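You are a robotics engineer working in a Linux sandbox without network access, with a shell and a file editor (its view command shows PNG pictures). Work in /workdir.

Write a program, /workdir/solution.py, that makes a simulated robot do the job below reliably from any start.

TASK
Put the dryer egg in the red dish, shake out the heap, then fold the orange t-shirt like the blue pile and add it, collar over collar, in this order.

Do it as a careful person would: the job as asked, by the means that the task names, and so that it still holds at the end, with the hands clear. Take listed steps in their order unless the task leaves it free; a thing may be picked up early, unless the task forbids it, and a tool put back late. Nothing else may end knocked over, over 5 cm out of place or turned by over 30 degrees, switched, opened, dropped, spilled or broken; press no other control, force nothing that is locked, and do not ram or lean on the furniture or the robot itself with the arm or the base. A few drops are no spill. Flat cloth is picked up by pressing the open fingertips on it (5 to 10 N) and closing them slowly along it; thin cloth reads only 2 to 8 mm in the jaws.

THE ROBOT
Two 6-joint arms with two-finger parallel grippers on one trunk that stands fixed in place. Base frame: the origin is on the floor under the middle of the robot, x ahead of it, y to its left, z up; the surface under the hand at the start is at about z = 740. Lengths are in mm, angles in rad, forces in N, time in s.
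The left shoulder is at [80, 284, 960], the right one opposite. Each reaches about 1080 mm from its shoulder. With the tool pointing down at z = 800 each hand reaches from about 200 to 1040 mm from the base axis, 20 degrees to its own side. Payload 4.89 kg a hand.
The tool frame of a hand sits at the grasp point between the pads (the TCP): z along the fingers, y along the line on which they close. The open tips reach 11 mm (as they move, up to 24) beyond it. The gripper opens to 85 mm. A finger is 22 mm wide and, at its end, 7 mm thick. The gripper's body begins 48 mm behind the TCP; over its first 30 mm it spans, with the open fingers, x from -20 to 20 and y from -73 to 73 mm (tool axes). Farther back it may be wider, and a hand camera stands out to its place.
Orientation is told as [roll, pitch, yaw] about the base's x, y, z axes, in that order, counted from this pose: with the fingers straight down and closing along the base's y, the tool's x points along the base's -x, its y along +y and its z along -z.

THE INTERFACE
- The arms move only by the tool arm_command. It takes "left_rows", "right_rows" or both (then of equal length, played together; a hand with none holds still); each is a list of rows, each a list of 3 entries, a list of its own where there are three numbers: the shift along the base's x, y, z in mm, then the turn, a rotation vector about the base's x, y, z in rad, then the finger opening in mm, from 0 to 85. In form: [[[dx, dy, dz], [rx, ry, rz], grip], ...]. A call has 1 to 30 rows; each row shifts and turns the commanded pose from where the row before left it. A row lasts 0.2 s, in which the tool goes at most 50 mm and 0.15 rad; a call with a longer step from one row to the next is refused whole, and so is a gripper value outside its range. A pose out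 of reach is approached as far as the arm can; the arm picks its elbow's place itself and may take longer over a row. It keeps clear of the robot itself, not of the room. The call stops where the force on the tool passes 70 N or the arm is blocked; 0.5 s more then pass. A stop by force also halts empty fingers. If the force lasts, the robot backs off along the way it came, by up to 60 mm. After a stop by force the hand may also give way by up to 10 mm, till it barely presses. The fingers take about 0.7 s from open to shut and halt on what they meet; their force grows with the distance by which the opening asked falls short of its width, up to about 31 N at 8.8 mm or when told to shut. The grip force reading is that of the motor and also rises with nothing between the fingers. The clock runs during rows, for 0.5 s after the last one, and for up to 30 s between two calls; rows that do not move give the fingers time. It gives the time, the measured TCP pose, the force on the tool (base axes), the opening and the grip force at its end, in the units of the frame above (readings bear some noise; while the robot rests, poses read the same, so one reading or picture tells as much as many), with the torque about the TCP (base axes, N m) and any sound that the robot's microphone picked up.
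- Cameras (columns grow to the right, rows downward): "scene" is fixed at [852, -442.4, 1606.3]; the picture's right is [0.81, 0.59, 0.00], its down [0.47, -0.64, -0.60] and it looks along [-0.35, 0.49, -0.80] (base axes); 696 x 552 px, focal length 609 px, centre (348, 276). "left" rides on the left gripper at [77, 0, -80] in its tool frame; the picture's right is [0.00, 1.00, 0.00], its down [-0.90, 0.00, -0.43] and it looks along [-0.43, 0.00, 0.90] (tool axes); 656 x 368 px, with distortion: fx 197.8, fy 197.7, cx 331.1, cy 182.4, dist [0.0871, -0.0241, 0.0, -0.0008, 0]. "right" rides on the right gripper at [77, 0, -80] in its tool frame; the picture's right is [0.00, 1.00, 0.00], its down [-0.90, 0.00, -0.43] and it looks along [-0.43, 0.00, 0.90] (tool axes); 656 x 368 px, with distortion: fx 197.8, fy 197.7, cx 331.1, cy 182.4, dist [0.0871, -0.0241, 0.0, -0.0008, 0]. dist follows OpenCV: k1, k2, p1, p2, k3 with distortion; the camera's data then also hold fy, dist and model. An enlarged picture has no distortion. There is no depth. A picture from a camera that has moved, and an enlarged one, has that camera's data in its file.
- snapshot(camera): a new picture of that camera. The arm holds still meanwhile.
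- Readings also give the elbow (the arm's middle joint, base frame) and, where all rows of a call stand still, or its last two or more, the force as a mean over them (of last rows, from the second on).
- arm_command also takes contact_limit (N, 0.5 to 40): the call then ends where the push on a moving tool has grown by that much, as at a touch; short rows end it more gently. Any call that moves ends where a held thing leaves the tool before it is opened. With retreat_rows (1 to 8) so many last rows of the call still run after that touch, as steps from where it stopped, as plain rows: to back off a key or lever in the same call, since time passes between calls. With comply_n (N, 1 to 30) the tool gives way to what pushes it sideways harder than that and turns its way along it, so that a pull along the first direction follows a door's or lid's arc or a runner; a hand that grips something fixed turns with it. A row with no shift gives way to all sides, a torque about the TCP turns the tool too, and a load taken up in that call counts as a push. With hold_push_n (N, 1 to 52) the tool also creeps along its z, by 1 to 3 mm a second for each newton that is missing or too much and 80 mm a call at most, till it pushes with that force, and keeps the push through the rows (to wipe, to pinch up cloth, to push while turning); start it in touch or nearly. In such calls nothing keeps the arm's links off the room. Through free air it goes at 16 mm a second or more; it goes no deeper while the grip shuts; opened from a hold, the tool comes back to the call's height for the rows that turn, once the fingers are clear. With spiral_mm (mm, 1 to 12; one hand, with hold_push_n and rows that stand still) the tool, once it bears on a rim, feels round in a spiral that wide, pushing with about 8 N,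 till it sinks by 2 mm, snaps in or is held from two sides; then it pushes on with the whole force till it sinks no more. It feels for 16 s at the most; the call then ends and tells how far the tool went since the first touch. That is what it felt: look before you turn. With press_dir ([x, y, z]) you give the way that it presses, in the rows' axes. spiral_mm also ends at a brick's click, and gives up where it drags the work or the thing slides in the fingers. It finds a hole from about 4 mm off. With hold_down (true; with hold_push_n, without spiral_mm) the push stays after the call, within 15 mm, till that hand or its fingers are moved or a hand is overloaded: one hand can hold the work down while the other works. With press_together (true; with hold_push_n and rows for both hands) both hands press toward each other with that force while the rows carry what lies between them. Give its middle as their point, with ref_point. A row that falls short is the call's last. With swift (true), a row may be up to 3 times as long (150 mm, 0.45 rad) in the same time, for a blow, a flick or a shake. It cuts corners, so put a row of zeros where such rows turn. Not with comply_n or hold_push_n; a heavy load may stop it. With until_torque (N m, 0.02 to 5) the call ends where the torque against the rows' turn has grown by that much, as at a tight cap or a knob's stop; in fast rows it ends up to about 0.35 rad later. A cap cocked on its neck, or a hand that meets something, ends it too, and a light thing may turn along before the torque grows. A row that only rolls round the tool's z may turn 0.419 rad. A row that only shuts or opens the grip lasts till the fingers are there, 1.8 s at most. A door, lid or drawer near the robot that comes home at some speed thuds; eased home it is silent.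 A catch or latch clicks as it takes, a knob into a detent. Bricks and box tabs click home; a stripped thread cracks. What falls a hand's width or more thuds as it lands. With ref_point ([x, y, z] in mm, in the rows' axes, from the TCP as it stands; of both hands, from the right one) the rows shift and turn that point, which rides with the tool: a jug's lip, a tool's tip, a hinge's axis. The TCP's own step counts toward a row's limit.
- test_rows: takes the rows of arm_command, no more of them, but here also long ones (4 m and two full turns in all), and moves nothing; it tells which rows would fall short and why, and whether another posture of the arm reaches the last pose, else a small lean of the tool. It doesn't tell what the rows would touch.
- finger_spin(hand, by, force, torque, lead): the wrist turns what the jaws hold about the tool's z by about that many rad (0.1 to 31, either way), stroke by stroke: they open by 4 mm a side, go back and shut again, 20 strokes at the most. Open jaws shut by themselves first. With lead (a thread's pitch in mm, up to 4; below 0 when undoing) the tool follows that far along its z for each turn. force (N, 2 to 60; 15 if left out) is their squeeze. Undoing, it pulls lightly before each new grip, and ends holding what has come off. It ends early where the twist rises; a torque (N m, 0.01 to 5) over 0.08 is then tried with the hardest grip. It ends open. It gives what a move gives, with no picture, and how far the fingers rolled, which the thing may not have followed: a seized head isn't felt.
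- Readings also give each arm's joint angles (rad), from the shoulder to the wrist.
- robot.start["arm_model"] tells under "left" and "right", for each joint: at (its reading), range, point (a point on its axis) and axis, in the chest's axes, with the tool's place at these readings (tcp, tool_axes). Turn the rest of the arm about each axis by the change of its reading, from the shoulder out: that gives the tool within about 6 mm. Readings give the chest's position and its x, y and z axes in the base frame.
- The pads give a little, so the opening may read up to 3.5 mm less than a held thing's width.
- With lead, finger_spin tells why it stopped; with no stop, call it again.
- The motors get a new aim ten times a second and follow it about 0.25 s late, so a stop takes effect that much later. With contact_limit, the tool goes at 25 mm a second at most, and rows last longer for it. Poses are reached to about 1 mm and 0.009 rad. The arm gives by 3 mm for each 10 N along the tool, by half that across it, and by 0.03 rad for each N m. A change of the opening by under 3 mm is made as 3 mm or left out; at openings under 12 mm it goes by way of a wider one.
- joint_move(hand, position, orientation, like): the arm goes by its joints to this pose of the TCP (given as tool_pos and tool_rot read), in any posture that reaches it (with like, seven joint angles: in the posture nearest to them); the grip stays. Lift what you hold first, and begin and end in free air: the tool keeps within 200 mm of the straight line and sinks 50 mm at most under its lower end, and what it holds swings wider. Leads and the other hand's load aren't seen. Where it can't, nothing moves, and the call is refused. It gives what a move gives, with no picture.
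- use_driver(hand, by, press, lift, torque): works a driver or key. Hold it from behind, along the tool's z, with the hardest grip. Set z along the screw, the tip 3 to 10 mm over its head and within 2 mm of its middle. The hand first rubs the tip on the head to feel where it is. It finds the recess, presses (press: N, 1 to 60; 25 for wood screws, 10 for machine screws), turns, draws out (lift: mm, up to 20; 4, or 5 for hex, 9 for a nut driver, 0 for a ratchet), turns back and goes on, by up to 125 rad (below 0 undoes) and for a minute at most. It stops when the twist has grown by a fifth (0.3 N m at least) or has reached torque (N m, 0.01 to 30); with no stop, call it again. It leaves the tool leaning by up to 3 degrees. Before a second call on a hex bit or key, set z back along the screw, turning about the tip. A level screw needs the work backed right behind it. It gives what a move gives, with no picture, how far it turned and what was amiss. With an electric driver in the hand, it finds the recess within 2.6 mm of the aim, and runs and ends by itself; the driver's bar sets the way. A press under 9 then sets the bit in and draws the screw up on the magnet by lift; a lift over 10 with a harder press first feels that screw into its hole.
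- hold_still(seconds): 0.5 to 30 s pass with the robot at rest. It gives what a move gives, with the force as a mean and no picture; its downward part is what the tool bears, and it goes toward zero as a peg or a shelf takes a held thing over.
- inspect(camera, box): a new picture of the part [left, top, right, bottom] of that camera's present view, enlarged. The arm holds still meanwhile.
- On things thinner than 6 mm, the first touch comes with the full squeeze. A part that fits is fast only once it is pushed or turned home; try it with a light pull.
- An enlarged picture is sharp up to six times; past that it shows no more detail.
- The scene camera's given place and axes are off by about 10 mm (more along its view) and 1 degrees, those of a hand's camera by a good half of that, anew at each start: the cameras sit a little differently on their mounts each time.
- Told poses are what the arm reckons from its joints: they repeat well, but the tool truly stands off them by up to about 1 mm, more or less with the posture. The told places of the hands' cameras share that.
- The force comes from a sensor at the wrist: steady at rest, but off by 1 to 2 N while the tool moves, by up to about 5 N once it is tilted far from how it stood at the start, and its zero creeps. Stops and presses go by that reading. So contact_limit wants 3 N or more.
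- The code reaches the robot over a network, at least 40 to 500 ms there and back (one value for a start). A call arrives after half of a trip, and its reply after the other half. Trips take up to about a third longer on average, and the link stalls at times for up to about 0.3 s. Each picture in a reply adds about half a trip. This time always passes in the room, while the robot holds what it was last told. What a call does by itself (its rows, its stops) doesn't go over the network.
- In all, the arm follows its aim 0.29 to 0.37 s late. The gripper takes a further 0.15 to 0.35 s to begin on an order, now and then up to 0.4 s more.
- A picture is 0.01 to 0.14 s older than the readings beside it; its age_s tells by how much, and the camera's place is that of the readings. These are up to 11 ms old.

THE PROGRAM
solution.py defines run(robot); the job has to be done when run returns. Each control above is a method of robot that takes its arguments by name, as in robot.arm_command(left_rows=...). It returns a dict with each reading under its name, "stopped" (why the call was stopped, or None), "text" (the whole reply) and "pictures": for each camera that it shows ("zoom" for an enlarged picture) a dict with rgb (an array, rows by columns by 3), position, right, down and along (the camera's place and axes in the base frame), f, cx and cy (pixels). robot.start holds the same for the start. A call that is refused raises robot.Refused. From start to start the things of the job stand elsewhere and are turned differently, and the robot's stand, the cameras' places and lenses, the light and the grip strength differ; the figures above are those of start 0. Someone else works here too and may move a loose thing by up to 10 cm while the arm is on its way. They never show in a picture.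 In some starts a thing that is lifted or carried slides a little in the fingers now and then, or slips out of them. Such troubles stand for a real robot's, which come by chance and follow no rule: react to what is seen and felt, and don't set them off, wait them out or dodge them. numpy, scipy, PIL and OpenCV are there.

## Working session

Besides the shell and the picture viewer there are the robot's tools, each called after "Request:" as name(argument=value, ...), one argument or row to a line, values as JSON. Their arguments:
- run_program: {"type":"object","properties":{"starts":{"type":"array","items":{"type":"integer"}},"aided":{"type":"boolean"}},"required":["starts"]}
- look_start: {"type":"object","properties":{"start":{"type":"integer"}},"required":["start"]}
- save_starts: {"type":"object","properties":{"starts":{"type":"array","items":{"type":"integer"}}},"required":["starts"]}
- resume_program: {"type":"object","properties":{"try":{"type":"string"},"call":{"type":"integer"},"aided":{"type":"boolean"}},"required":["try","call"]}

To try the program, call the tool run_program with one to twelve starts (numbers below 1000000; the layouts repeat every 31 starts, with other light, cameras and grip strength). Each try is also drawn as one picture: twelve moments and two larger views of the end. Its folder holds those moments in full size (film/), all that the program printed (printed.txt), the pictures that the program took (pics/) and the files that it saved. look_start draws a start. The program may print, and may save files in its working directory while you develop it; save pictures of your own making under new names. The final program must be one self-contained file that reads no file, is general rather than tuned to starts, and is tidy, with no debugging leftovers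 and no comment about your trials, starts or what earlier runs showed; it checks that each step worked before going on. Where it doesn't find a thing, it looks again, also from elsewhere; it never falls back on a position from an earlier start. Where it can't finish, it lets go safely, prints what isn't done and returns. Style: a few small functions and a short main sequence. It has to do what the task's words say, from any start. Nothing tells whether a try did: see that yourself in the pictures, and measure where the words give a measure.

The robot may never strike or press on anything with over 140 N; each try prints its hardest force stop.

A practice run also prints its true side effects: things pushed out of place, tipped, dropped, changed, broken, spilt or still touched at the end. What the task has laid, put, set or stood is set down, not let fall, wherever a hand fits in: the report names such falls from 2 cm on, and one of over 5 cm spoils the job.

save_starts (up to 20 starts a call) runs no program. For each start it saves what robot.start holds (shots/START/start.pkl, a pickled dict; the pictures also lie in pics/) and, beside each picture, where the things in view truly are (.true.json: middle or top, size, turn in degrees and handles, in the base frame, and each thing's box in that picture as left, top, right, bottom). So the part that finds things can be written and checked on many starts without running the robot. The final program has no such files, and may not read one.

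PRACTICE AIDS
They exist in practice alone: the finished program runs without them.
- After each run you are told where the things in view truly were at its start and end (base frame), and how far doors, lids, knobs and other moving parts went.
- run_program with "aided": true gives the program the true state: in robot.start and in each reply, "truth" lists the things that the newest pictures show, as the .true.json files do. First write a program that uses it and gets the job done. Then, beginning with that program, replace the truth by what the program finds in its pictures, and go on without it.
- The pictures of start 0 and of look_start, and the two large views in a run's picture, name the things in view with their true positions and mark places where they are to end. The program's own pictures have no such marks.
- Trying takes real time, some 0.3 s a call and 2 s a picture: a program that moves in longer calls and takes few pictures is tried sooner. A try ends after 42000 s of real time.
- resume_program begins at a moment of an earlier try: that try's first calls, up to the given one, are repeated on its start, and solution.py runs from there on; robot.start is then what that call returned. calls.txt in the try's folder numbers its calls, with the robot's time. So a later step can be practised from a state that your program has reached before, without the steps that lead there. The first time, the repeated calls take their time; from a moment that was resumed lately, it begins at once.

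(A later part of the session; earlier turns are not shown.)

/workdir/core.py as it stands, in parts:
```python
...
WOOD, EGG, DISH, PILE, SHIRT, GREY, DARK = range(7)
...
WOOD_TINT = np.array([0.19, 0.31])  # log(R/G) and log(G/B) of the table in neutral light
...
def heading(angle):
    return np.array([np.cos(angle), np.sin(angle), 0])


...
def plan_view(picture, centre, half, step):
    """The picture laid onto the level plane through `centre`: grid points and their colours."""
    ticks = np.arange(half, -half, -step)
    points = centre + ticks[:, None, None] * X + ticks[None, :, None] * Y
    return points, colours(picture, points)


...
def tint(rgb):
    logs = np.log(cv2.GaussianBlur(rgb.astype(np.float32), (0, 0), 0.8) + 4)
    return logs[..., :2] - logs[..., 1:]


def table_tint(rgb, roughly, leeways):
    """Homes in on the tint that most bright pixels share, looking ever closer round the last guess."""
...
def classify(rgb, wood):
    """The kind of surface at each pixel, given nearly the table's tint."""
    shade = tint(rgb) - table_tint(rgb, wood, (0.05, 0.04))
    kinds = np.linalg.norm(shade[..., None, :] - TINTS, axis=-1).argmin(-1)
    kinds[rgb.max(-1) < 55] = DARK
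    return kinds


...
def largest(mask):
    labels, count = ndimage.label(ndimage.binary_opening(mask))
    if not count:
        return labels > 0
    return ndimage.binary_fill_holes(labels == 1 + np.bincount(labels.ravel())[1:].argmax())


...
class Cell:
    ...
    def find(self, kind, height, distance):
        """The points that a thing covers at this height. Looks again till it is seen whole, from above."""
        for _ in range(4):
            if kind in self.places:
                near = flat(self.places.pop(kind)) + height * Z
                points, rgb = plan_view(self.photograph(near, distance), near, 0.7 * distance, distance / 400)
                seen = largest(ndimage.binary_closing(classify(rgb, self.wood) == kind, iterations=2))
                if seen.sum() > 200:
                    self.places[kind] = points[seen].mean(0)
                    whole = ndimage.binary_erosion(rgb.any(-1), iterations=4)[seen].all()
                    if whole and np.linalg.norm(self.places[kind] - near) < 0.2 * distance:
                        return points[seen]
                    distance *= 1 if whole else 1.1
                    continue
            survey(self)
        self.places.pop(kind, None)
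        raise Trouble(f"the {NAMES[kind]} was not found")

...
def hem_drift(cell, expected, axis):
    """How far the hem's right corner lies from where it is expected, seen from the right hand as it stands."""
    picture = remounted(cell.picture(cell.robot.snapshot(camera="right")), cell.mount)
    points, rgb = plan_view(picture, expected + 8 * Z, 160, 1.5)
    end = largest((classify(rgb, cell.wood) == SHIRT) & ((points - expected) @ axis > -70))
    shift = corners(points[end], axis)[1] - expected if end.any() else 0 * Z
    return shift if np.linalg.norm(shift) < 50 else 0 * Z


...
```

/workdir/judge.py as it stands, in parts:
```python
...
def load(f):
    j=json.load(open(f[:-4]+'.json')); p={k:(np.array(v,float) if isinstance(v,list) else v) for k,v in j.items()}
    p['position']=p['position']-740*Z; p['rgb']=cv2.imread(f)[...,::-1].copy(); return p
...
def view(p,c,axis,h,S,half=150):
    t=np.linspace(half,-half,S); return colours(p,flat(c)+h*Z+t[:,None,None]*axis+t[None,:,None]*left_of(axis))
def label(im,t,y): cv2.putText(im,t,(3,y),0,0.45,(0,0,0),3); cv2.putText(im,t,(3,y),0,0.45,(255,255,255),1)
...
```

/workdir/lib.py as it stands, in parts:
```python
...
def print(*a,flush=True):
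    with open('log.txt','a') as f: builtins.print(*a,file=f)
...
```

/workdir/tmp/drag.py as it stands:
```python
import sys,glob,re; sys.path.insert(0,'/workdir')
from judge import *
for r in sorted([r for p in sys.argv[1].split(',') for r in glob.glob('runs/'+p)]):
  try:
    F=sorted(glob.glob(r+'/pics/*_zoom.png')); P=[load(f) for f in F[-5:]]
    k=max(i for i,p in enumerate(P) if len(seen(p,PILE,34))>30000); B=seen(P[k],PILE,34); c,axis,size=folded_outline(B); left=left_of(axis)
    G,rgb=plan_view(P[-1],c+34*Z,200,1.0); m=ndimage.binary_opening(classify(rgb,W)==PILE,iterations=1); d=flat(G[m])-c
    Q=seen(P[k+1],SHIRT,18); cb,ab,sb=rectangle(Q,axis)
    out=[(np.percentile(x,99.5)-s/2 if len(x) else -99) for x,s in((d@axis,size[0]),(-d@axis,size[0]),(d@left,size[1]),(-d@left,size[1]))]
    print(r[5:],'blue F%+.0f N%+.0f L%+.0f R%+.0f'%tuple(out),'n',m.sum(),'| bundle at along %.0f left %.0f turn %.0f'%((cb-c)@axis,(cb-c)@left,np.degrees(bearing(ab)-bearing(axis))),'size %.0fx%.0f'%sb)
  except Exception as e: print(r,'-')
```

View /workdir/tmp/v.png

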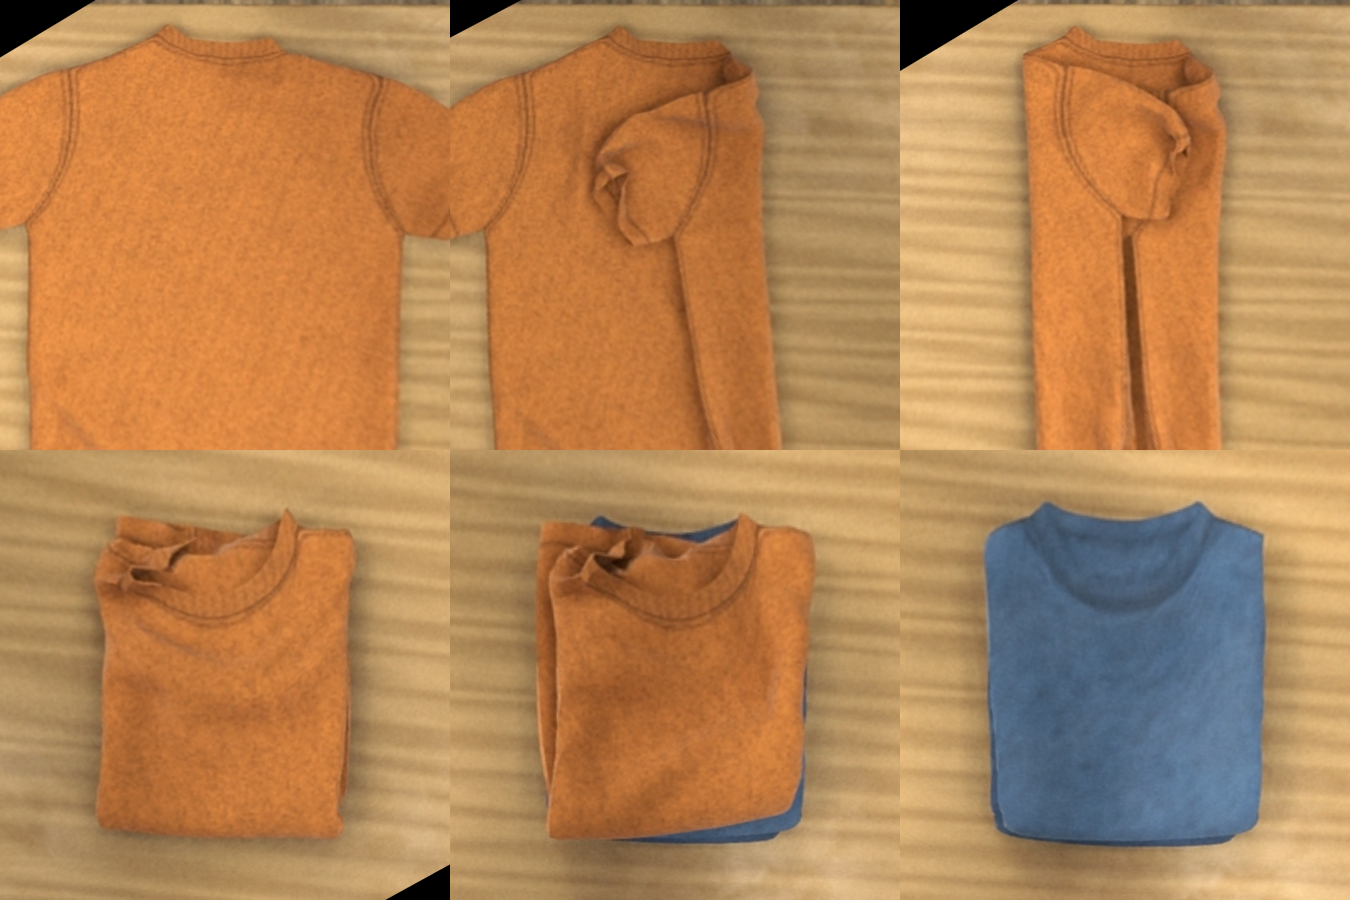

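Request:
run_program(
  starts=[557,558,561,563,564,565,566,583,590,591],
)

```text
start 557: the program ran to its end; ended at 283 s after 146 calls; force stops 0; side effects: none; picture: runs/067_start557/film.png
truly, at the start (base frame, mm): dryer egg middle [562.0, -223.0, 761.0], turned 135.0 degrees; egg dish top [587.0, -420.0, 745.0], turned -96.0 degrees; orange t-shirt middle [807.0, 209.0, 770.0], its own corners (two of the hem, then the upper outer ends) [[773.0, 204.0, 748.0], [797.0, 193.0, 741.0], [846.0, 113.0, 741.0], [801.0, 312.0, 742.0]], the middle of its top edge [853.0, 217.0, 742.0], 21% lying open; red dish middle [587.0, -420.0, 755.0], turned -96.0 degrees; folded blue t-shirt middle [806.0, -416.0, 771.0], turned -77.0 degrees; folded blue t-shirt middle [805.0, -407.0, 750.0], turned -79.0 degrees
truly, at the end (base frame, mm): dryer egg middle [589.0, -417.0, 766.0], turned 116.0 degrees; egg dish top [587.0, -420.0, 745.0], turned -96.0 degrees; orange t-shirt middle [789.0, -414.0, 796.0], its own corners (two of the hem, then the upper outer ends) [[884.0, -378.0, 791.0], [880.0, -419.0, 791.0], [781.0, -359.0, 791.0], [815.0, -454.0, 795.0]], the middle of its top edge [894.0, -394.0, 793.0], 24% lying open; red dish middle [587.0, -420.0, 755.0], turned -96.0 degrees

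start 558: the program ran to its end; ended at 284 s after 144 calls; force stops 0; side effects: none; picture: runs/067_start558/film.png
truly, at the start (base frame, mm): dryer egg middle [572.0, -144.0, 761.0], turned 155.0 degrees; egg dish top [585.0, -289.0, 745.0], turned -80.0 degrees; orange t-shirt middle [723.0, 395.0, 771.0], its own corners (two of the hem, then the upper outer ends) [[697.0, 374.0, 748.0], [723.0, 375.0, 741.0], [805.0, 330.0, 741.0], [667.0, 481.0, 742.0]], the middle of its top edge [760.0, 424.0, 742.0], 21% lying open; red dish middle [585.0, -289.0, 755.0], turned -80.0 degrees; folded blue t-shirt middle [796.0, -290.0, 771.0], turned -88.0 degrees; folded blue t-shirt middle [794.0, -286.0, 750.0], turned -90.0 degrees
truly, at the end (base frame, mm): dryer egg middle [587.0, -288.0, 766.0], turned 136.0 degrees; egg dish top [585.0, -289.0, 745.0], turned -80.0 degrees; orange t-shirt middle [787.0, -287.0, 795.0], its own corners (two of the hem, then the upper outer ends) [[879.0, -279.0, 796.0], [875.0, -308.0, 791.0], [816.0, -233.0, 790.0], [797.0, -323.0, 794.0]], the middle of its top edge [896.0, -280.0, 793.0], 25% lying open

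start 561: the program ran to its end; ended at 278 s after 142 calls; force stops 0; side effects: none; picture: runs/067_start561/film.png
truly, at the start (base frame, mm): dryer egg middle [341.0, -550.0, 761.0], turned 143.0 degrees; egg dish top [319.0, -754.0, 745.0], turned -91.0 degrees; orange t-shirt middle [510.0, -157.0, 771.0], its own corners (two of the hem, then the upper outer ends) [[482.0, -176.0, 748.0], [508.0, -177.0, 741.0], [586.0, -229.0, 741.0], [462.0, -66.0, 742.0]], the middle of its top edge [549.0, -131.0, 742.0], 21% lying open; red dish middle [319.0, -754.0, 755.0], turned -91.0 degrees
truly, at the end (base frame, mm): dryer egg middle [319.0, -749.0, 766.0], turned 120.0 degrees; egg dish top [319.0, -754.0, 745.0], turned -91.0 degrees; orange t-shirt middle [540.0, -777.0, 796.0], its own corners (two of the hem, then the upper outer ends) [[633.0, -751.0, 791.0], [622.0, -799.0, 790.0], [559.0, -713.0, 790.0], [556.0, -822.0, 795.0]], the middle of its top edge [646.0, -777.0, 783.0], 24% lying open; red dish middle [319.0, -754.0, 755.0], turned -91.0 degrees; folded blue t-shirt middle [551.0, -780.0, 771.0], turned -92.0 degrees; folded blue t-shirt middle [549.0, -779.0, 750.0], turned -95.0 degrees

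start 563: the program ran to its end; ended at 282 s after 142 calls; force stops 0; side effects: none; picture: runs/067_start563/film.png
truly, at the start (base frame, mm): dryer egg middle [609.0, -81.0, 761.0], turned 166.0 degrees; egg dish top [583.0, -245.0, 745.0], turned -79.0 degrees; orange t-shirt middle [683.0, 394.0, 771.0], its own corners (two of the hem, then the upper outer ends) [[654.0, 378.0, 748.0], [680.0, 375.0, 741.0], [755.0, 319.0, 741.0], [640.0, 489.0, 742.0]], the middle of its top edge [724.0, 418.0, 742.0], 21% lying open; red dish middle [583.0, -245.0, 755.0], turned -79.0 degrees; folded blue t-shirt middle [797.0, -241.0, 771.0], turned -90.0 degrees; folded blue t-shirt middle [795.0, -239.0, 750.0], turned -92.0 degrees
truly, at the end (base frame, mm): dryer egg middle [581.0, -242.0, 766.0], turned 132.0 degrees; egg dish top [583.0, -245.0, 745.0], turned -79.0 degrees; orange t-shirt middle [787.0, -240.0, 796.0], its own corners (two of the hem, then the upper outer ends) [[890.0, -204.0, 791.0], [878.0, -245.0, 794.0], [813.0, -180.0, 792.0], [800.0, -279.0, 794.0]], the middle of its top edge [890.0, -249.0, 786.0], 24% lying open

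start 564: the program ran to its end; ended at 294 s after 139 calls; force stops 0; side effects: none; picture: runs/067_start564/film.png
truly, at the start (base frame, mm): dryer egg middle [611.0, -150.0, 761.0], turned -177.0 degrees; egg dish top [585.0, -338.0, 745.0], turned -80.0 degrees; orange t-shirt middle [802.0, 353.0, 770.0], its own corners (two of the hem, then the upper outer ends) [[768.0, 348.0, 748.0], [792.0, 336.0, 741.0], [842.0, 257.0, 741.0], [794.0, 456.0, 742.0]], the middle of its top edge [848.0, 361.0, 742.0], 21% lying open; red dish middle [585.0, -338.0, 755.0], turned -80.0 degrees; folded blue t-shirt middle [819.0, -314.0, 771.0], turned -101.0 degrees; folded blue t-shirt middle [818.0, -314.0, 750.0], turned -103.0 degrees
truly, at the end (base frame, mm): dryer egg middle [595.0, -337.0, 766.0], turned -127.0 degrees; egg dish top [585.0, -338.0, 745.0], turned -80.0 degrees; orange t-shirt middle [808.0, -310.0, 796.0], its own corners (two of the hem, then the upper outer ends) [[910.0, -323.0, 791.0], [888.0, -347.0, 792.0], [845.0, -271.0, 790.0], [801.0, -347.0, 794.0]], the middle of its top edge [912.0, -322.0, 794.0], 24% lying open

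start 565: the program ran to its end; ended at 270 s after 145 calls; force stops 0; side effects: none; picture: runs/067_start565/film.png
truly, at the start (base frame, mm): dryer egg middle [480.0, 7.0, 761.0], turned 177.0 degrees; egg dish top [435.0, -191.0, 745.0], turned -89.0 degrees; orange t-shirt middle [646.0, 492.0, 770.0], its own corners (two of the hem, then the upper outer ends) [[613.0, 484.0, 748.0], [638.0, 475.0, 741.0], [696.0, 401.0, 741.0], [628.0, 594.0, 742.0]], the middle of its top edge [691.0, 505.0, 742.0], 21% lying open; folded blue t-shirt middle [644.0, -194.0, 771.0], turned -90.0 degrees; folded blue t-shirt middle [642.0, -192.0, 750.0], turned -93.0 degrees; red dish middle [435.0, -191.0, 755.0], turned -89.0 degrees
truly, at the end (base frame, mm): dryer egg middle [438.0, -186.0, 766.0], turned -142.0 degrees; egg dish top [435.0, -191.0, 745.0], turned -89.0 degrees; orange t-shirt middle [624.0, -199.0, 796.0], its own corners (two of the hem, then the upper outer ends) [[721.0, -179.0, 792.0], [719.0, -219.0, 798.0], [665.0, -128.0, 792.0], [637.0, -246.0, 794.0]], the middle of its top edge [732.0, -189.0, 790.0], 24% lying open

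start 566: the program ran to its end; ended at 297 s after 140 calls; force stops 0; side effects: none; picture: runs/067_start566/film.png
truly, at the start (base frame, mm): dryer egg middle [589.0, -144.0, 761.0], turned -167.0 degrees; egg dish top [600.0, -318.0, 745.0], turned -91.0 degrees; orange t-shirt middle [712.0, 365.0, 771.0], its own corners (two of the hem, then the upper outer ends) [[682.0, 350.0, 748.0], [708.0, 347.0, 741.0], [781.0, 287.0, 741.0], [673.0, 461.0, 742.0]], the middle of its top edge [753.0, 388.0, 742.0], 22% lying open; red dish middle [600.0, -318.0, 755.0], turned -91.0 degrees; folded blue t-shirt middle [822.0, -296.0, 771.0], turned -109.0 degrees; folded blue t-shirt middle [820.0, -291.0, 750.0], turned -111.0 degrees
truly, at the end (base frame, mm): dryer egg middle [603.0, -315.0, 766.0], turned -144.0 degrees; egg dish top [600.0, -318.0, 745.0], turned -91.0 degrees; orange t-shirt middle [812.0, -300.0, 797.0], its own corners (two of the hem, then the upper outer ends) [[921.0, -308.0, 791.0], [887.0, -335.0, 794.0], [849.0, -263.0, 790.0], [802.0, -341.0, 795.0]], the middle of its top edge [913.0, -327.0, 788.0], 24% lying open

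start 583: the program ran to its end; ended at 323 s after 174 calls; force stops 0; side effects: none; picture: runs/067_start583/film.png
truly, at the start (base frame, mm): dryer egg middle [619.0, -230.0, 761.0], turned 175.0 degrees; egg dish top [583.0, -400.0, 745.0], turned -88.0 degrees; orange t-shirt middle [704.0, 238.0, 770.0], its own corners (two of the hem, then the upper outer ends) [[671.0, 239.0, 748.0], [692.0, 223.0, 741.0], [727.0, 136.0, 741.0], [716.0, 341.0, 742.0]], the middle of its top edge [751.0, 238.0, 742.0], 21% lying open; red dish middle [583.0, -400.0, 755.0], turned -88.0 degrees; folded blue t-shirt middle [804.0, -417.0, 771.0], turned -88.0 degrees
truly, at the end (base frame, mm): dryer egg middle [584.0, -399.0, 766.0], turned -140.0 degrees; egg dish top [583.0, -400.0, 745.0], turned -88.0 degrees; orange t-shirt middle [790.0, -420.0, 796.0], its own corners (two of the hem, then the upper outer ends) [[886.0, -395.0, 791.0], [873.0, -431.0, 791.0], [824.0, -365.0, 790.0], [837.0, -373.0, 799.0]], the middle of its top edge [895.0, -417.0, 790.0], 25% lying open; red dish middle [583.0, -400.0, 755.0], turned -88.0 degrees
spread: the collar is pleated or tucked under

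start 590: the program ran to its end; ended at 242 s after 114 calls; force stops 0; side effects: none; picture: runs/067_start590/film.png
truly, at the start (base frame, mm): dryer egg middle [747.0, -166.0, 761.0], turned -124.0 degrees; egg dish top [890.0, -288.0, 745.0], turned -38.0 degrees; orange t-shirt middle [533.0, 276.0, 771.0], its own corners (two of the hem, then the upper outer ends) [[523.0, 244.0, 748.0], [544.0, 260.0, 741.0], [637.0, 271.0, 741.0], [437.0, 315.0, 742.0]], the middle of its top edge [545.0, 321.0, 742.0], 22% lying open; red dish middle [890.0, -288.0, 755.0], turned -38.0 degrees
truly, at the end (base frame, mm): dryer egg middle [887.0, -289.0, 766.0], turned -101.0 degrees; egg dish top [890.0, -288.0, 745.0], turned -38.0 degrees; orange t-shirt middle [580.0, 238.0, 743.0], its own corners (two of the hem, then the upper outer ends) [[571.0, 513.0, 744.0], [831.0, 334.0, 751.0], [715.0, 20.0, 743.0], [335.0, 299.0, 747.0]], the middle of its top edge [469.0, 89.0, 742.0], 96% lying open
spread: the shirt does not lie flat
spread: out of reach
spread: out of reach
Not done: shake out the heap; fold the t-shirt; add it to the pile

start 591: the program ran to its end; ended at 274 s after 139 calls; force stops 0; side effects: none; picture: runs/067_start591/film.png
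truly, at the start (base frame, mm): dryer egg middle [475.0, -165.0, 761.0], turned 154.0 degrees; egg dish top [445.0, -354.0, 745.0], turned -97.0 degrees; orange t-shirt middle [584.0, 329.0, 770.0], its own corners (two of the hem, then the upper outer ends) [[551.0, 329.0, 748.0], [572.0, 314.0, 741.0], [610.0, 228.0, 741.0], [593.0, 432.0, 742.0]], the middle of its top edge [631.0, 330.0, 742.0], 21% lying open; folded blue t-shirt middle [666.0, -384.0, 771.0], turned -81.0 degrees; folded blue t-shirt middle [665.0, -375.0, 750.0], turned -83.0 degrees; red dish middle [445.0, -354.0, 755.0], turned -97.0 degrees
truly, at the end (base frame, mm): dryer egg middle [444.0, -349.0, 766.0], turned 115.0 degrees; egg dish top [445.0, -354.0, 745.0], turned -97.0 degrees; orange t-shirt middle [651.0, -386.0, 797.0], its own corners (two of the hem, then the upper outer ends) [[743.0, -336.0, 789.0], [738.0, -383.0, 793.0], [651.0, -345.0, 789.0], [654.0, -416.0, 794.0]], the middle of its top edge [754.0, -365.0, 783.0], 24% lying open; red dish middle [445.0, -354.0, 755.0], turned -97.0 degrees
```

```bash
cd /workdir && cat > tmp/allzoom.py <<'E'
import sys,glob; sys.path.insert(0,'/workdir')
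from judge import *
r='runs/'+sys.argv[1]; F=sorted(glob.glob(r+'/pics/*_zoom.png'))[-int(sys.argv[2]):]; ah=heading(np.radians(float(sys.argv[3]))); c=np.array([float(x) for x in sys.argv[4].split(',')]+[0]); L=[]
for f in F:
    im=view(load(f),c,ah,4,400,360); label(im,f[-12:],14); L.append(im)
while len(L)%4: L.append(L[0]*0)
cv2.imwrite('tmp/v.png',np.vstack([np.hstack(L[i:i+4]) for i in range(0,len(L),4)])[...,::-1])
E
python tmp/allzoom.py 067_start590 8 45 580,238; tail -62 runs/067_start590/calls.txt | awk '{printf "%s:%s:%s ",$1,$2,substr($4,1,3)}'
```

```text
53:103.9:ins 54:108.0:arm 55:109.7:arm 56:111.2:arm 57:113.3:arm 58:116.0:arm 59:119.6:arm 60:123.6:arm 61:127.6:arm 62:130.8:arm 63:132.3:arm 64:135.9:arm 65:136.3:ins 66:140.3:arm 67:141.9:arm 68:143.4:arm 69:145.6:arm 70:147.5:arm 71:149.0:arm 72:150.3:arm 73:152.2:arm 74:159.6:arm 75:162.4:arm 76:163.9:arm 77:168.5:arm 78:168.9:ins 79:173.3:arm 80:175.0:arm 81:176.5:arm 82:177.8:arm 83:179.1:arm 84:182.2:arm 85:183.8:arm 86:187.8:arm 87:188.2:ins 88:189.8:arm 89:191.3:arm 90:192.6:arm 91:194.1:arm 92:196.1:arm 93:196.5:ins 94:198.9:arm 95:199.3:ins 96:204.9:arm 97:206.2:arm 98:207.9:arm 99:209.5:arm 100:211.2:arm 101:212.7:arm 102:218.3:arm 103:218.7:ins 104:220.6:arm 105:221.0:ins 106:222.9:arm 107:223.4:ins 108:227.7:arm 109:229.3:arm 110:230.8:arm 111:232.2:arm 112:233.9:arm 113:235.5:arm 114:241.3:arm 
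```

View /workdir/tmp/v.png

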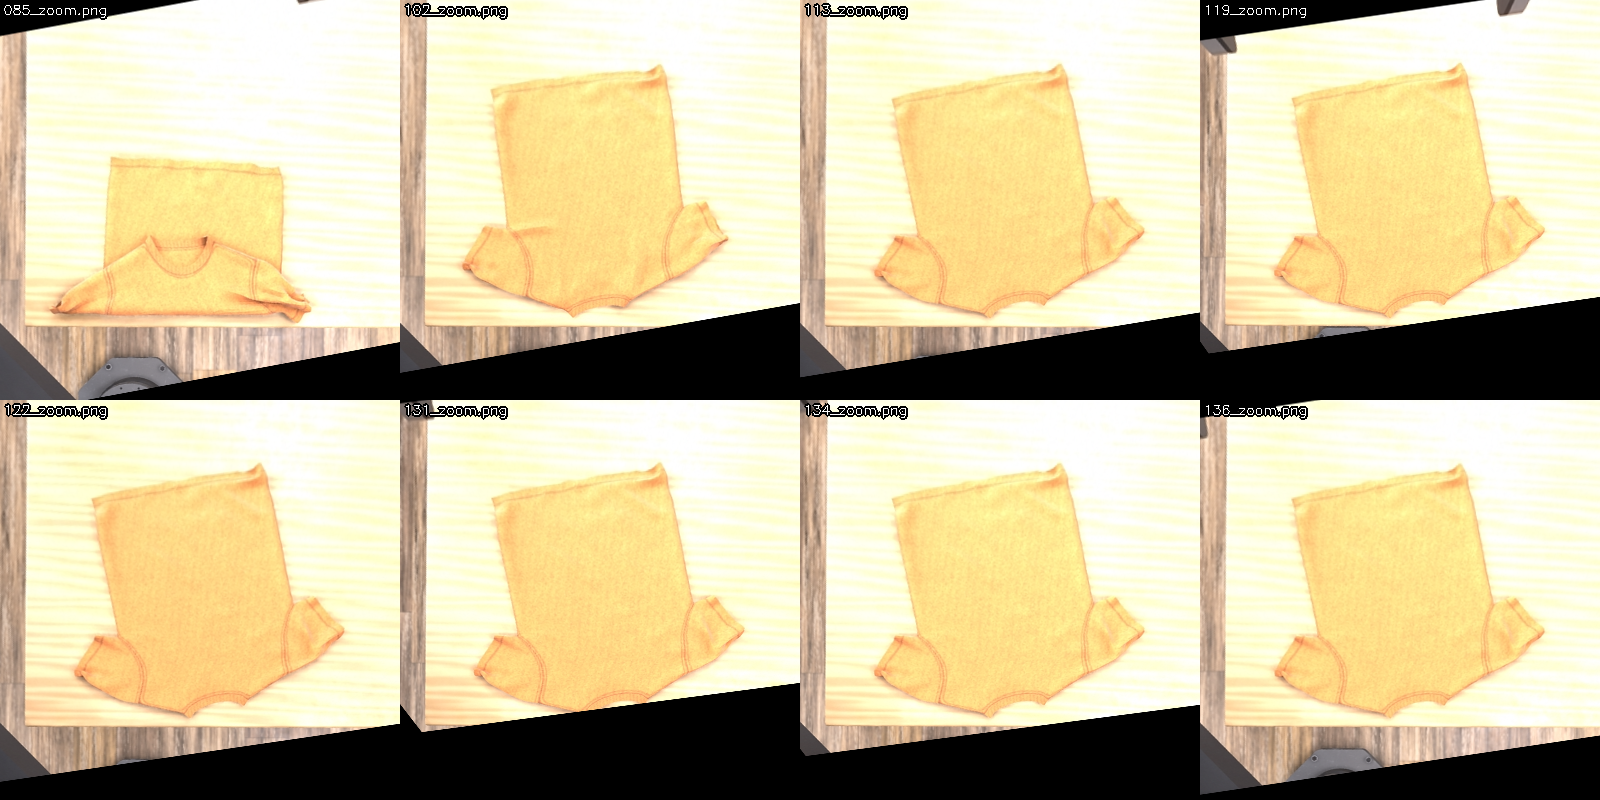

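```bash
cd /workdir && sed -n 151,224p solution.py; cat tmp/casts.py | head -60; ls runs/067_start590/pics | grep png | tr '\n' ' '
```

```text
def project(picture, points):
    d = points - picture["position"]
    depth = d @ picture["along"]
    depth = np.where(depth > 1, depth, np.nan)
    x, y = d @ picture["right"] / depth, d @ picture["down"] / depth
    if picture.get("dist") is not None:
        k1, k2, p1, p2, k3 = picture["dist"]
        r2 = np.where(x * x + y * y < 3.2, x * x + y * y, np.nan)
        k = 1 + k1 * r2 + k2 * r2 ** 2 + k3 * r2 ** 3
        x, y = x * k + 2 * p1 * x * y + p2 * (r2 + 2 * x * x), y * k + p1 * (r2 + 2 * y * y) + 2 * p2 * x * y
    return np.stack([picture["cx"] + picture["f"] * x, picture["cy"] + picture.get("fy", picture["f"]) * y], -1)


def colours(picture, points):
    """What the picture shows at a grid of points; black outside it."""
    pixels = np.nan_to_num(project(picture, points), nan=-9).astype(np.float32)
    return cv2.remap(picture["rgb"], pixels[..., 0], pixels[..., 1], cv2.INTER_LINEAR)


def plan_view(picture, centre, half, step):
    """The picture laid onto the level plane through `centre`: grid points and their colours."""
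    ticks = np.arange(half, -half, -step)
    points = centre + ticks[:, None, None] * X + ticks[None, :, None] * Y
    return points, colours(picture, points)


def remounted(picture, error):
    """The picture with its camera shifted and turned in its own axes."""
    axes = np.array([picture["right"], picture["down"], picture["along"]]).T
    right, down, along = (axes @ Rotation.from_rotvec(error[3:]).as_matrix()).T
    return dict(picture, position=picture["position"] + axes @ error[:3], right=right, down=down, along=along)


def tint(rgb):
    logs = np.log(cv2.GaussianBlur(rgb.astype(np.float32), (0, 0), 0.8) + 4)
    return logs[..., :2] - logs[..., 1:]


def table_tint(rgb, roughly, leeways):
    """Homes in on the tint that most bright pixels share, looking ever closer round the last guess."""
    shades, red = tint(rgb).reshape(-1, 2), rgb[..., 0].ravel() / 255
    brightness = np.where(red < 0.99, red ** 4, 0.05)  # glaring pixels tell little
    for leeway in leeways:
        weights = brightness * np.exp(-((shades - roughly) ** 2).sum(1) / (2 * leeway ** 2))
        roughly = roughly + weights @ (shades - roughly) / (weights.sum() + 5)
    return roughly


def classify(rgb, wood):
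    """The kind of surface at each pixel, given nearly the table's tint."""
    shade = tint(rgb) - table_tint(rgb, wood, (0.05, 0.04))
    kinds = np.linalg.norm(shade[..., None, :] - TINTS, axis=-1).argmin(-1)
    kinds[rgb.max(-1) < 55] = DARK
    return kinds


def surfaces(rgb, wood):
    """Kinds of surface in a wide view, where the duller floor is not taken for the table."""
    light, kinds = cv2.GaussianBlur(rgb[..., 1], (0, 0), 1.5), classify(rgb, wood)
    woody = light[kinds == WOOD]
    dull = cv2.threshold(woody[woody > 0.4 * np.percentile(woody, 90)], 0, 255, cv2.THRESH_OTSU)[0]
    kinds[(kinds == WOOD) & (light < dull)] = GREY
    return kinds


def largest(mask):
    labels, count = ndimage.label(ndimage.binary_opening(mask))
    if not count:
        return labels > 0
    return ndimage.binary_fill_holes(labels == 1 + np.bincount(labels.ravel())[1:].argmax())


# Outlines

"""survey under synthetic colour casts"""
import sys,glob,re,pickle; sys.path.insert(0,'/workdir')
from judge import *
import core
from multiprocessing import Pool
start=pickle.load(open(glob.glob('shots/*/start.pkl')[0],'rb'))
def cast(p,d,b):
    g=np.exp([d[0],0,-d[1]]); g=b*g/ (g@[.3,.59,.11]); return dict(p,rgb=np.clip(p['rgb']*g,0,255).astype(np.uint8))
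def do(P):
    class R:
        def snapshot(s,camera): return Q.pop(0)
    R.start=start; Q=list(P); c=Cell(R()); c.travel=lambda s:None; c.picture=lambda p:p; survey(c); return c
def one(r):
    S=[f for f in sorted(glob.glob(r+'/pics/*.png')) if not f.endswith('zoom.png')][3:7]; P=[load(f) for f in S]
    c0=do(P); wl=table_tint(plan_view(P[0],750*X,1100,5)[1],WOOD_TINT,np.geomspace(.25,.04,8))
    out=[r[5:]+' L%.2f %.2f R%.2f %.2f'%(*wl,*c0.wood)+' table %s %.0fd %.0fx%.0f'%(np.round(c0.table[0][:2]),np.degrees(bearing(c0.table[1])),2*c0.table[2],2*c0.table[3])+' '+' '.join('%d,%d'%tuple(c0.places[k][:2]) if k in c0.places else '--' for k in NAMES)]
    for t,b in(((.40,.48),1.0),((.0,.12),1.0),((.36,.25),1.1),((.05,.42),.8),((.33,.42),1.15)):
        c=do([cast(p,np.array(t)-(wl,c0.wood)[i%2],b) for i,p in enumerate(P)])
        e=[np.abs(c.wood-t).max()*100,np.linalg.norm(c.table[0]-c0.table[0]),abs(np.degrees(bearing(c.table[1])-bearing(c0.table[1]))),abs(c.table[2]-c0.table[2]),abs(c.table[3]-c0.table[3]),*[np.linalg.norm(c.places[k]-c0.places[k]) if k in c.places else 999 for k in NAMES if k in c0.places]]
        if e[0]>8 or max(e[1:])>20 or e[2]>3: out.append(f'      {t} {b}: {np.round(e).astype(int)}')
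    return '\n'.join(out)
if __name__=='__main__':
    cv2.setNumThreads(0)
    for r in sorted([r for p in sys.argv[1].split(',') for r in glob.glob('runs/'+p)]): print(one(r),flush=True)
000_left.png 000_right.png 000_scene.png 002_left.png 003_right.png 006_left.png 007_right.png 009_zoom.png 012_zoom.png 024_zoom.png 027_zoom.png 029_zoom.png 032_zoom.png 034_zoom.png 037_zoom.png 040_zoom.png 042_zoom.png 045_zoom.png 047_zoom.png 050_zoom.png 052_zoom.png 055_zoom.png 069_zoom.png 085_zoom.png 102_zoom.png 113_zoom.png 119_zoom.png 122_zoom.png 131_zoom.png 134_zoom.png 136_zoom.png 
```

```bash
cd /workdir && cat > tmp/over.py <<'E'
import sys,glob; sys.path.insert(0,'/workdir')
from judge import *
r='runs/067_start590/pics/'
p=load(r+'003_right.png'); pts,rgb=plan_view(p,750*X,1100,5); wood=table_tint(rgb,WOOD_TINT,np.geomspace(.25,.04,8)); print('wood',wood)
PAL=np.array([(230,220,170),(150,0,200),(200,0,0),(0,0,255),(255,120,0),(120,120,120),(0,0,0)],np.uint8)
A,B=[],[]
for n in('055','069','085','113'):
    p=load(r+n+'_zoom.png'); c=p['position']+p['along']*(4-p['position'][2])/p['along'][2]; G,rgb=plan_view(p,c,420,1.5)
    k=classify(rgb,wood); t=table_tint(rgb,wood,(.05,.04)); m=largest(k==SHIRT)
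    print(n,'table',t.round(2),'clipped R %.2f G %.2f B %.2f'%tuple((rgb[rgb.any(-1)]>250).mean(0)),'shirt rgb',np.median(rgb[m],0))
    A.append(cv2.resize(rgb,(330,330))); B.append(cv2.resize(PAL[k],(330,330),interpolation=0))
S=[cv2.resize(cv2.imread(r+n+'.png')[...,::-1],(330,186)) for n in('000_right','003_right','007_right','002_left')]
cv2.imwrite('tmp/v.png',np.vstack([np.hstack(S),np.hstack(A),np.hstack(B)])[...,::-1])
E
python tmp/over.py
```

```text
wood [0.13835357 0.11708591]
055 table [0.15 0.14] clipped R 0.70 G 0.37 B 0.00 shirt rgb [252. 175. 113.]
069 table [0.15 0.14] clipped R 0.79 G 0.67 B 0.04 shirt rgb [254. 189. 118.]
085 table [0.15 0.14] clipped R 0.71 G 0.52 B 0.14 shirt rgb [254. 221. 136.]
113 table [0.16 0.14] clipped R 0.76 G 0.49 B 0.09 shirt rgb [254. 219. 134.]
```

View /workdir/tmp/v.png

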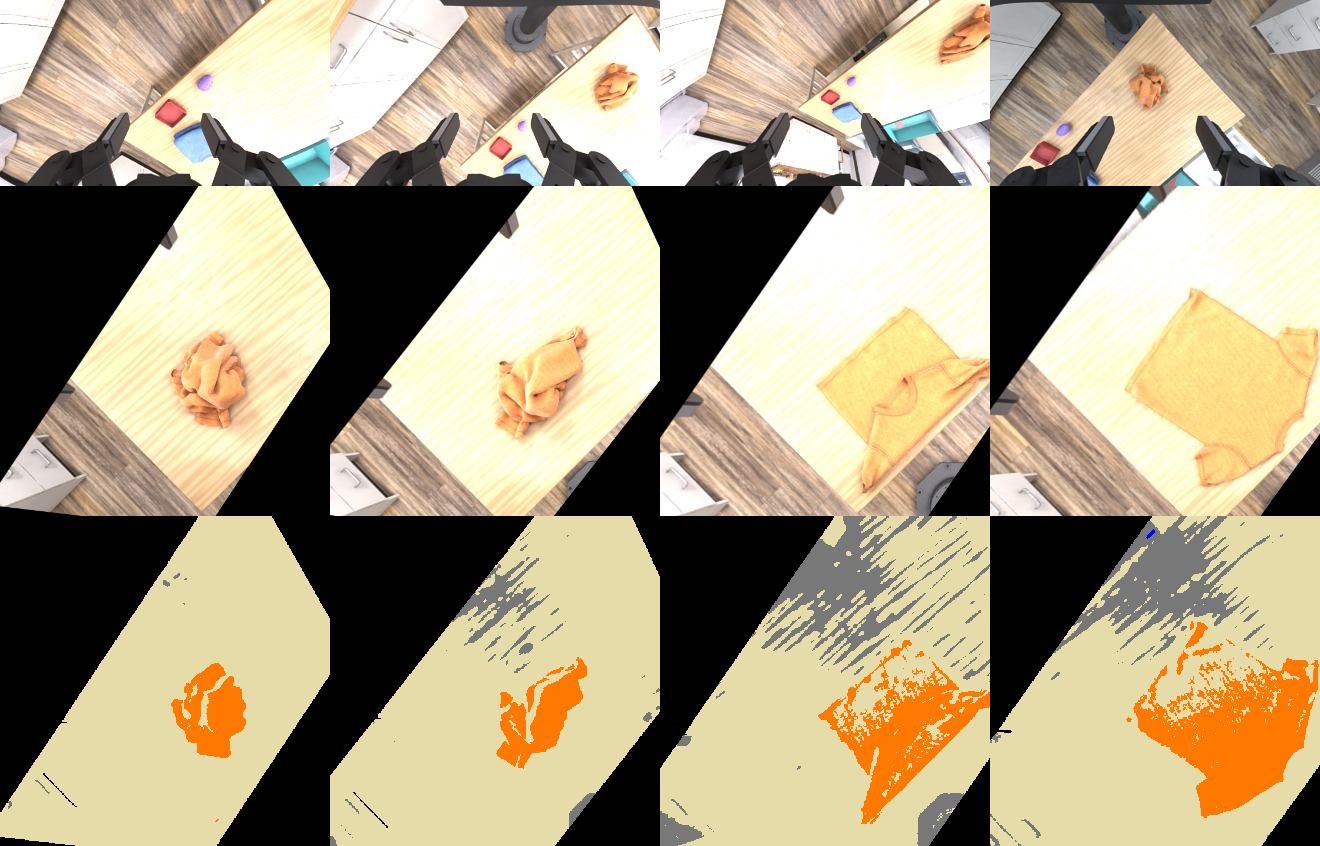

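```bash
cd /workdir && python - <<'E'
s=open('core.py').read()
def rep(a,b):
    global s
    assert s.count(a)==1,a
    s=s.replace(a,b)
rep('''    return ndimage.binary_fill_holes(labels == 1 + np.bincount(labels.ravel())[1:].argmax())
''','''    return ndimage.binary_fill_holes(labels == 1 + np.bincount(labels.ravel())[1:].argmax())


def showing(rgb, wood, kind):
    """The pixels of this kind. Where the red glares, the shirt is known by having as little blue as the rest of it."""
    mask = classify(rgb, wood) == kind
    if kind == SHIRT and largest(mask).any():
        yellow = tint(rgb)[..., 1]
        mask |= (rgb[..., 0] > 245) & (yellow > np.median(yellow[largest(mask)]) - 0.08)
    return mask
''')
rep("ndimage.binary_closing(classify(rgb, self.wood) == kind, iterations=2)","ndimage.binary_closing(showing(rgb, self.wood, kind), iterations=2)")
rep("largest((classify(rgb, cell.wood) == SHIRT) & ","largest(showing(rgb, cell.wood, SHIRT) & ")
open('core.py','w').write(s)
E
cat > tmp/glare.py <<'E'
import sys,glob; sys.path.insert(0,'/workdir')
from judge import *
from multiprocessing import Pool
cv2.setNumThreads(0)
fin=lambda m:largest(ndimage.binary_closing(m,iterations=2))
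def far(a,b):
    if not a.any() or not b.any(): return 999
    return 1.5*max(ndimage.distance_transform_edt(~a)[b].max(),ndimage.distance_transform_edt(~b)[a].max())
gain=lambda rgb,g:np.clip(rgb*g,0,255).astype(np.uint8)
def one(r):
    S=[f for f in sorted(glob.glob(r+'/pics/*_right.png'))][1]; wide=plan_view(load(S),750*X,1100,5)[1]
    woodof=lambda g:table_tint(gain(wide,g),WOOD_TINT,np.geomspace(.25,.04,8)); w=woodof(1); V=[]
    for f in sorted(glob.glob(r+'/pics/*_zoom.png'))[13:]:
        p=load(f); c=p['position']+p['along']*(4-p['position'][2])/p['along'][2]; rgb=plan_view(p,c,400,1.5)[1]
        old=fin(classify(rgb,w)==SHIRT)
        if old.sum()>8000: V.append((rgb,old))
    G=max(np.median(rgb[m][:,1]) for rgb,m in V); out=[G,max(far(m,fin(showing(rgb,w,SHIRT))) for rgb,m in V)]
    for t in(200,222):
        g=max(1,t/G); wg=woodof(g)
        out+=[max(far(m,fin(classify(gain(rgb,g),wg)==SHIRT)) for rgb,m in V[::2]),max(far(m,fin(showing(gain(rgb,g),wg,SHIRT))) for rgb,m in V[::2])]
    return r[-3:],out
if __name__=='__main__':
    R=Pool(2).map(one,sorted([r for p in sys.argv[1].split(',') for r in glob.glob('runs/'+p)])); A=np.array([o for _,o in R])
    print('green, sorted:',np.sort(A[:,0]).astype(int)[::-1][:12],'median',np.median(A[:,0]))
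    print('as taken, outline changed >2mm:',[(n,round(o[1])) for n,o in R if o[1]>2])
    for i,t in((2,200),(4,222)): print(t,'runs with outline >8mm off: old',(A[:,i]>8).sum(),'new',(A[:,i+1]>8).sum(),'of',len(A),[(n,round(o[i]),round(o[i+1])) for n,o in R if o[i+1]>8])
E
time python tmp/glare.py '06[2-7]_*'
```

```text
green, sorted: [222 171 171 170 165 162 162 161 161 160 160 157] median 141.5
as taken, outline changed >2mm: [('590', 213)]
200 runs with outline >8mm off: old 39 new 37 of 70 [('500', 115, 17), ('501', 18, 18), ('502', 16, 16), ('503', 9, 9), ('509', 22, 22), ('511', 15, 15), ('512', 12, 12), ('513', 49, 48), ('516', 15, 15), ('518', 32, 32), ('519', 21, 21), ('522', 9, 8), ('523', 52, 52), ('525', 12, 12), ('528', 16, 16), ('532', 15, 15), ('533', 10, 10), ('534', 8, 8), ('539', 10, 9), ('540', 8, 8), ('553', 9, 9), ('559', 10, 10), ('560', 21, 21), ('543', 15, 15), ('544', 30, 30), ('545', 63, 63), ('547', 12, 10), ('549', 11, 11), ('550', 22, 22), ('554', 59, 59), ('555', 18, 18), ('556', 165, 59), ('557', 9, 9), ('558', 22, 22), ('563', 20, 20), ('565', 40, 40), ('590', 0, 137)]
222 runs with outline >8mm off: old 66 new 62 of 70 [('500', 380, 19), ('501', 20, 20), ('502', 15, 15), ('503', 26, 18), ('505', 14, 10), ('507', 120, 18), ('508', 9, 9), ('509', 22, 22), ('510', 21, 18), ('511', 63, 10), ('512', 13, 13), ('513', 128, 66), ('514', 27, 27), ('515', 15, 15), ('516', 15, 15), ('517', 42, 10), ('518', 94, 30), ('519', 29, 20), ('521', 12, 12), ('522', 34, 18), ('523', 34, 34), ('524', 32, 32), ('525', 13, 12), ('526', 73, 71), ('527', 21, 21), ('528', 32, 14), ('532', 38, 38), ('533', 49, 48), ('534', 24, 24), ('535', 20, 20), ('536', 12, 12), ('537', 77, 9), ('538', 26, 26), ('539', 139, 15), ('540', 13, 13), ('541', 48, 48), ('542', 21, 21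), ('551', 14, 14), ('553', 34, 22), ('559', 14, 14), ('560', 47, 12), ('562', 12, 10), ('543', 11, 11), ('544', 25, 25), ('545', 105, 48), ('546', 21, 21), ('547', 44, 11), ('548', 22, 22), ('549', 26, 9), ('550', 17, 17), ('554', 38, 38), ('555', 83, 57), ('556', 238, 59), ('557', 14, 11), ('558', 52, 22), ('563', 23, 23), ('564', 16, 16), ('565', 22, 22), ('566', 20, 20), ('583', 12, 12), ('590', 0, 137), ('591', 28, 28)]
real	7m49.852s
user	14m36.936s
sys	0m46.063s
```

```bash
cd /workdir && cat > tmp/glare2.py <<'E'
import sys,glob; sys.path.insert(0,'/workdir'); sys.path.insert(0,'/workdir/tmp')
from glare import *
def crop(rgb,m,ref):
    im=rgb.copy(); cv2.drawContours(im,cv2.findContours(m.astype(np.uint8),0,1)[0],-1,(0,0,255),2)
    y,x=np.array(ndimage.center_of_mass(ref)).astype(int); return cv2.getRectSubPix(im,(400,400),(float(x),float(y)))
L=[]
r='runs/067_start590'; w=table_tint(plan_view(load(r+'/pics/003_right.png'),750*X,1100,5)[1],WOOD_TINT,np.geomspace(.25,.04,8))
for n in('069','085','102','113','136'):
    p=load(r+f'/pics/{n}_zoom.png'); c=p['position']+p['along']*(4-p['position'][2])/p['along'][2]; rgb=plan_view(p,c,450,1.5)[1]; m=fin(showing(rgb,w,SHIRT)); L.append(crop(rgb,m,m))
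for s in(545,556,513,526,541):
    r=glob.glob(f'runs/06[2-7]_start{s}')[0]; wide=plan_view(load(sorted(glob.glob(r+'/pics/*_right.png'))[1]),750*X,1100,5)[1]
    woodof=lambda g:table_tint(gain(wide,g),WOOD_TINT,np.geomspace(.25,.04,8)); w=woodof(1); V=[]
    for f in sorted(glob.glob(r+'/pics/*_zoom.png'))[13:]:
        p=load(f); c=p['position']+p['along']*(4-p['position'][2])/p['along'][2]; rgb=plan_view(p,c,400,1.5)[1]; old=fin(classify(rgb,w)==SHIRT)
        if old.sum()>8000: V.append((rgb,old))
    g=222/max(np.median(rgb[m][:,1]) for rgb,m in V); wg=woodof(g); N=[fin(showing(gain(rgb,g),wg,SHIRT)) for rgb,_ in V]; E=[far(m,n) for (_,m),n in zip(V,N)]
    print(s,w.round(2),wg.round(2),np.round(E).astype(int)); i=np.argmax(E); L.append(crop(gain(V[i][0],g),N[i],V[i][1]))
cv2.imwrite('tmp/v.png',cv2.resize(np.vstack([np.hstack(L[:5]),np.hstack(L[5:])]),None,fx=.75,fy=.75,interpolation=cv2.INTER_AREA)[...,::-1])
E
python tmp/glare2.py
```

```text
545 [0.22 0.28] [0.18 0.19] [48 43 30 24  8  8  9  4  4  4  5  4 11 13 12  4]
556 [0.28 0.36] [0.26 0.28] [59 36  5  7  8  9  9  6 10  6  8  6  8 21  8  6]
513 [0.22 0.34] [0.2  0.27] [66 13  4  8  8  8  9 10  8  8  6  6  6  5]
526 [0.16 0.27] [0.17 0.22] [71 10  3 10  5  7  6  7  8  7  5  6  3  4]
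541 [0.11 0.26] [0.07 0.18] [19 17  7 24 10 32 34  2 32 32 48 46 24 20 36  3]
```

View /workdir/tmp/v.png

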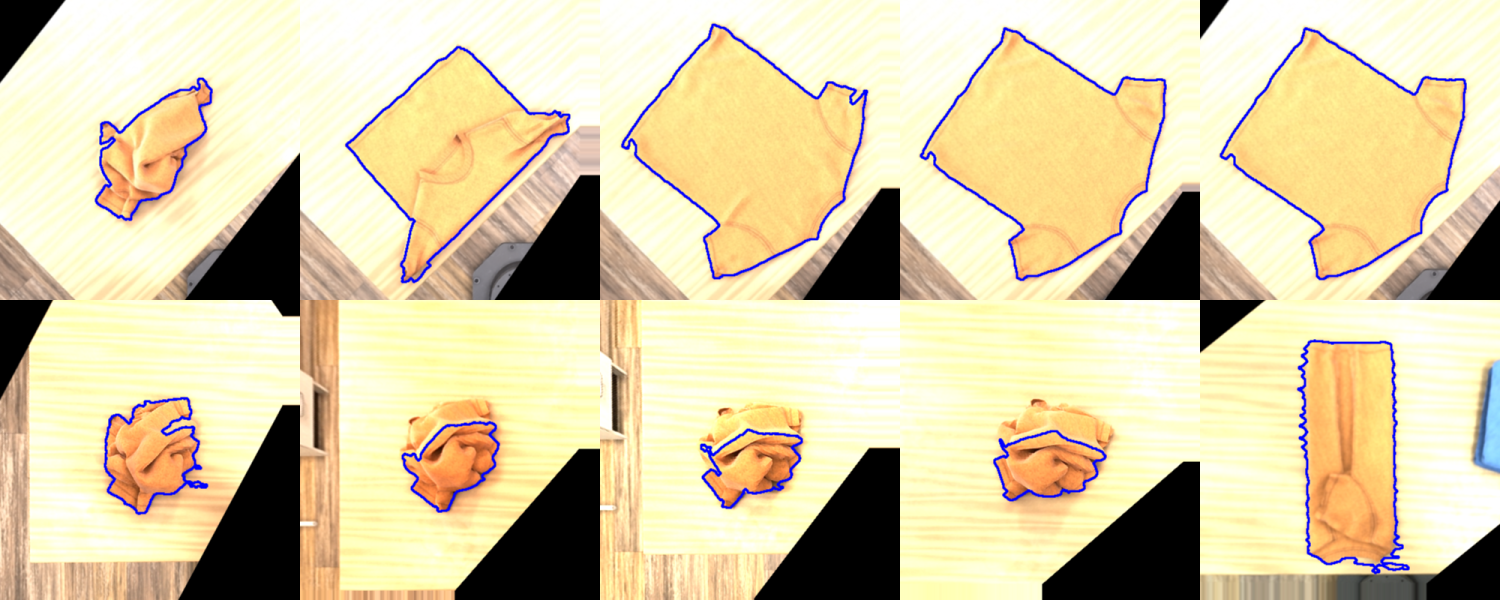

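```bash
cd /workdir && cp core.py solution.py && cp core.py tmp/sol_068.py && awk 'length>120' solution.py | wc -l && python -m pyflakes solution.py 2>&1 | tail -2; python judge.py '067_start5[568]*,067_start591' 250 6; python tmp/drag.py '067_start5[568]*' | cut -d'|' -f1 | awk '{printf "%s %s; ",$1,$6}'
```

```text
0
python3.13: No module named pyflakes
067_start557 pile 217x176 -9x+2 -0d fill 0.91 F-11 N-4 L+3 R-5 stick [5, 2, 2, 4] 
067_start558 pile 221x179 -3x-4 -3d fill 0.91 F+1 N-13 L+3 R-2 stick [12, 2, 1, 3] 
067_start561 pile 222x181 -7x+1 +4d fill 0.91 F-7 N-5 L+4 R-4 stick [11, 1, 3, 1] 
067_start563 pile 219x178 -7x+7 -2d fill 0.88 F-7 N-7 L+2 R+1 stick [11, 1, 5, 4] 
067_start564 pile 219x178 -6x-1 -1d fill 0.90 F-5 N-10 L-1 R-2 stick [11, 2, 2, 5] 
067_start565 pile 215x173 +3x-5 +1d fill 0.91 F-9 N+6 L-9 R+2 stick [11, 1, 1, 2] 
067_start566 pile 218x177 -9x-2 -0d fill 0.90 F-6 N-10 L-9 R+3 stick [7, 3, 2, 5] 
067_start583 pile 223x181 -6x+1 -1d fill 0.91 F-9 N-3 L-8 R+5 stick [9, 1, 5, 3] spread: the collar is pleated or tucked under
067_start591 pile 223x181 -10x+2 +2d fill 0.90 F-12 N-4 L+3 R-3 stick [10, 1, 1, 3] 
067_start557 R-8; 067_start558 R-4; 067_start561 R-16; 067_start563 R-17; 067_start564 R-19; 067_start565 R-170; 067_start566 R-7; 067_start583 R-99; 
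```

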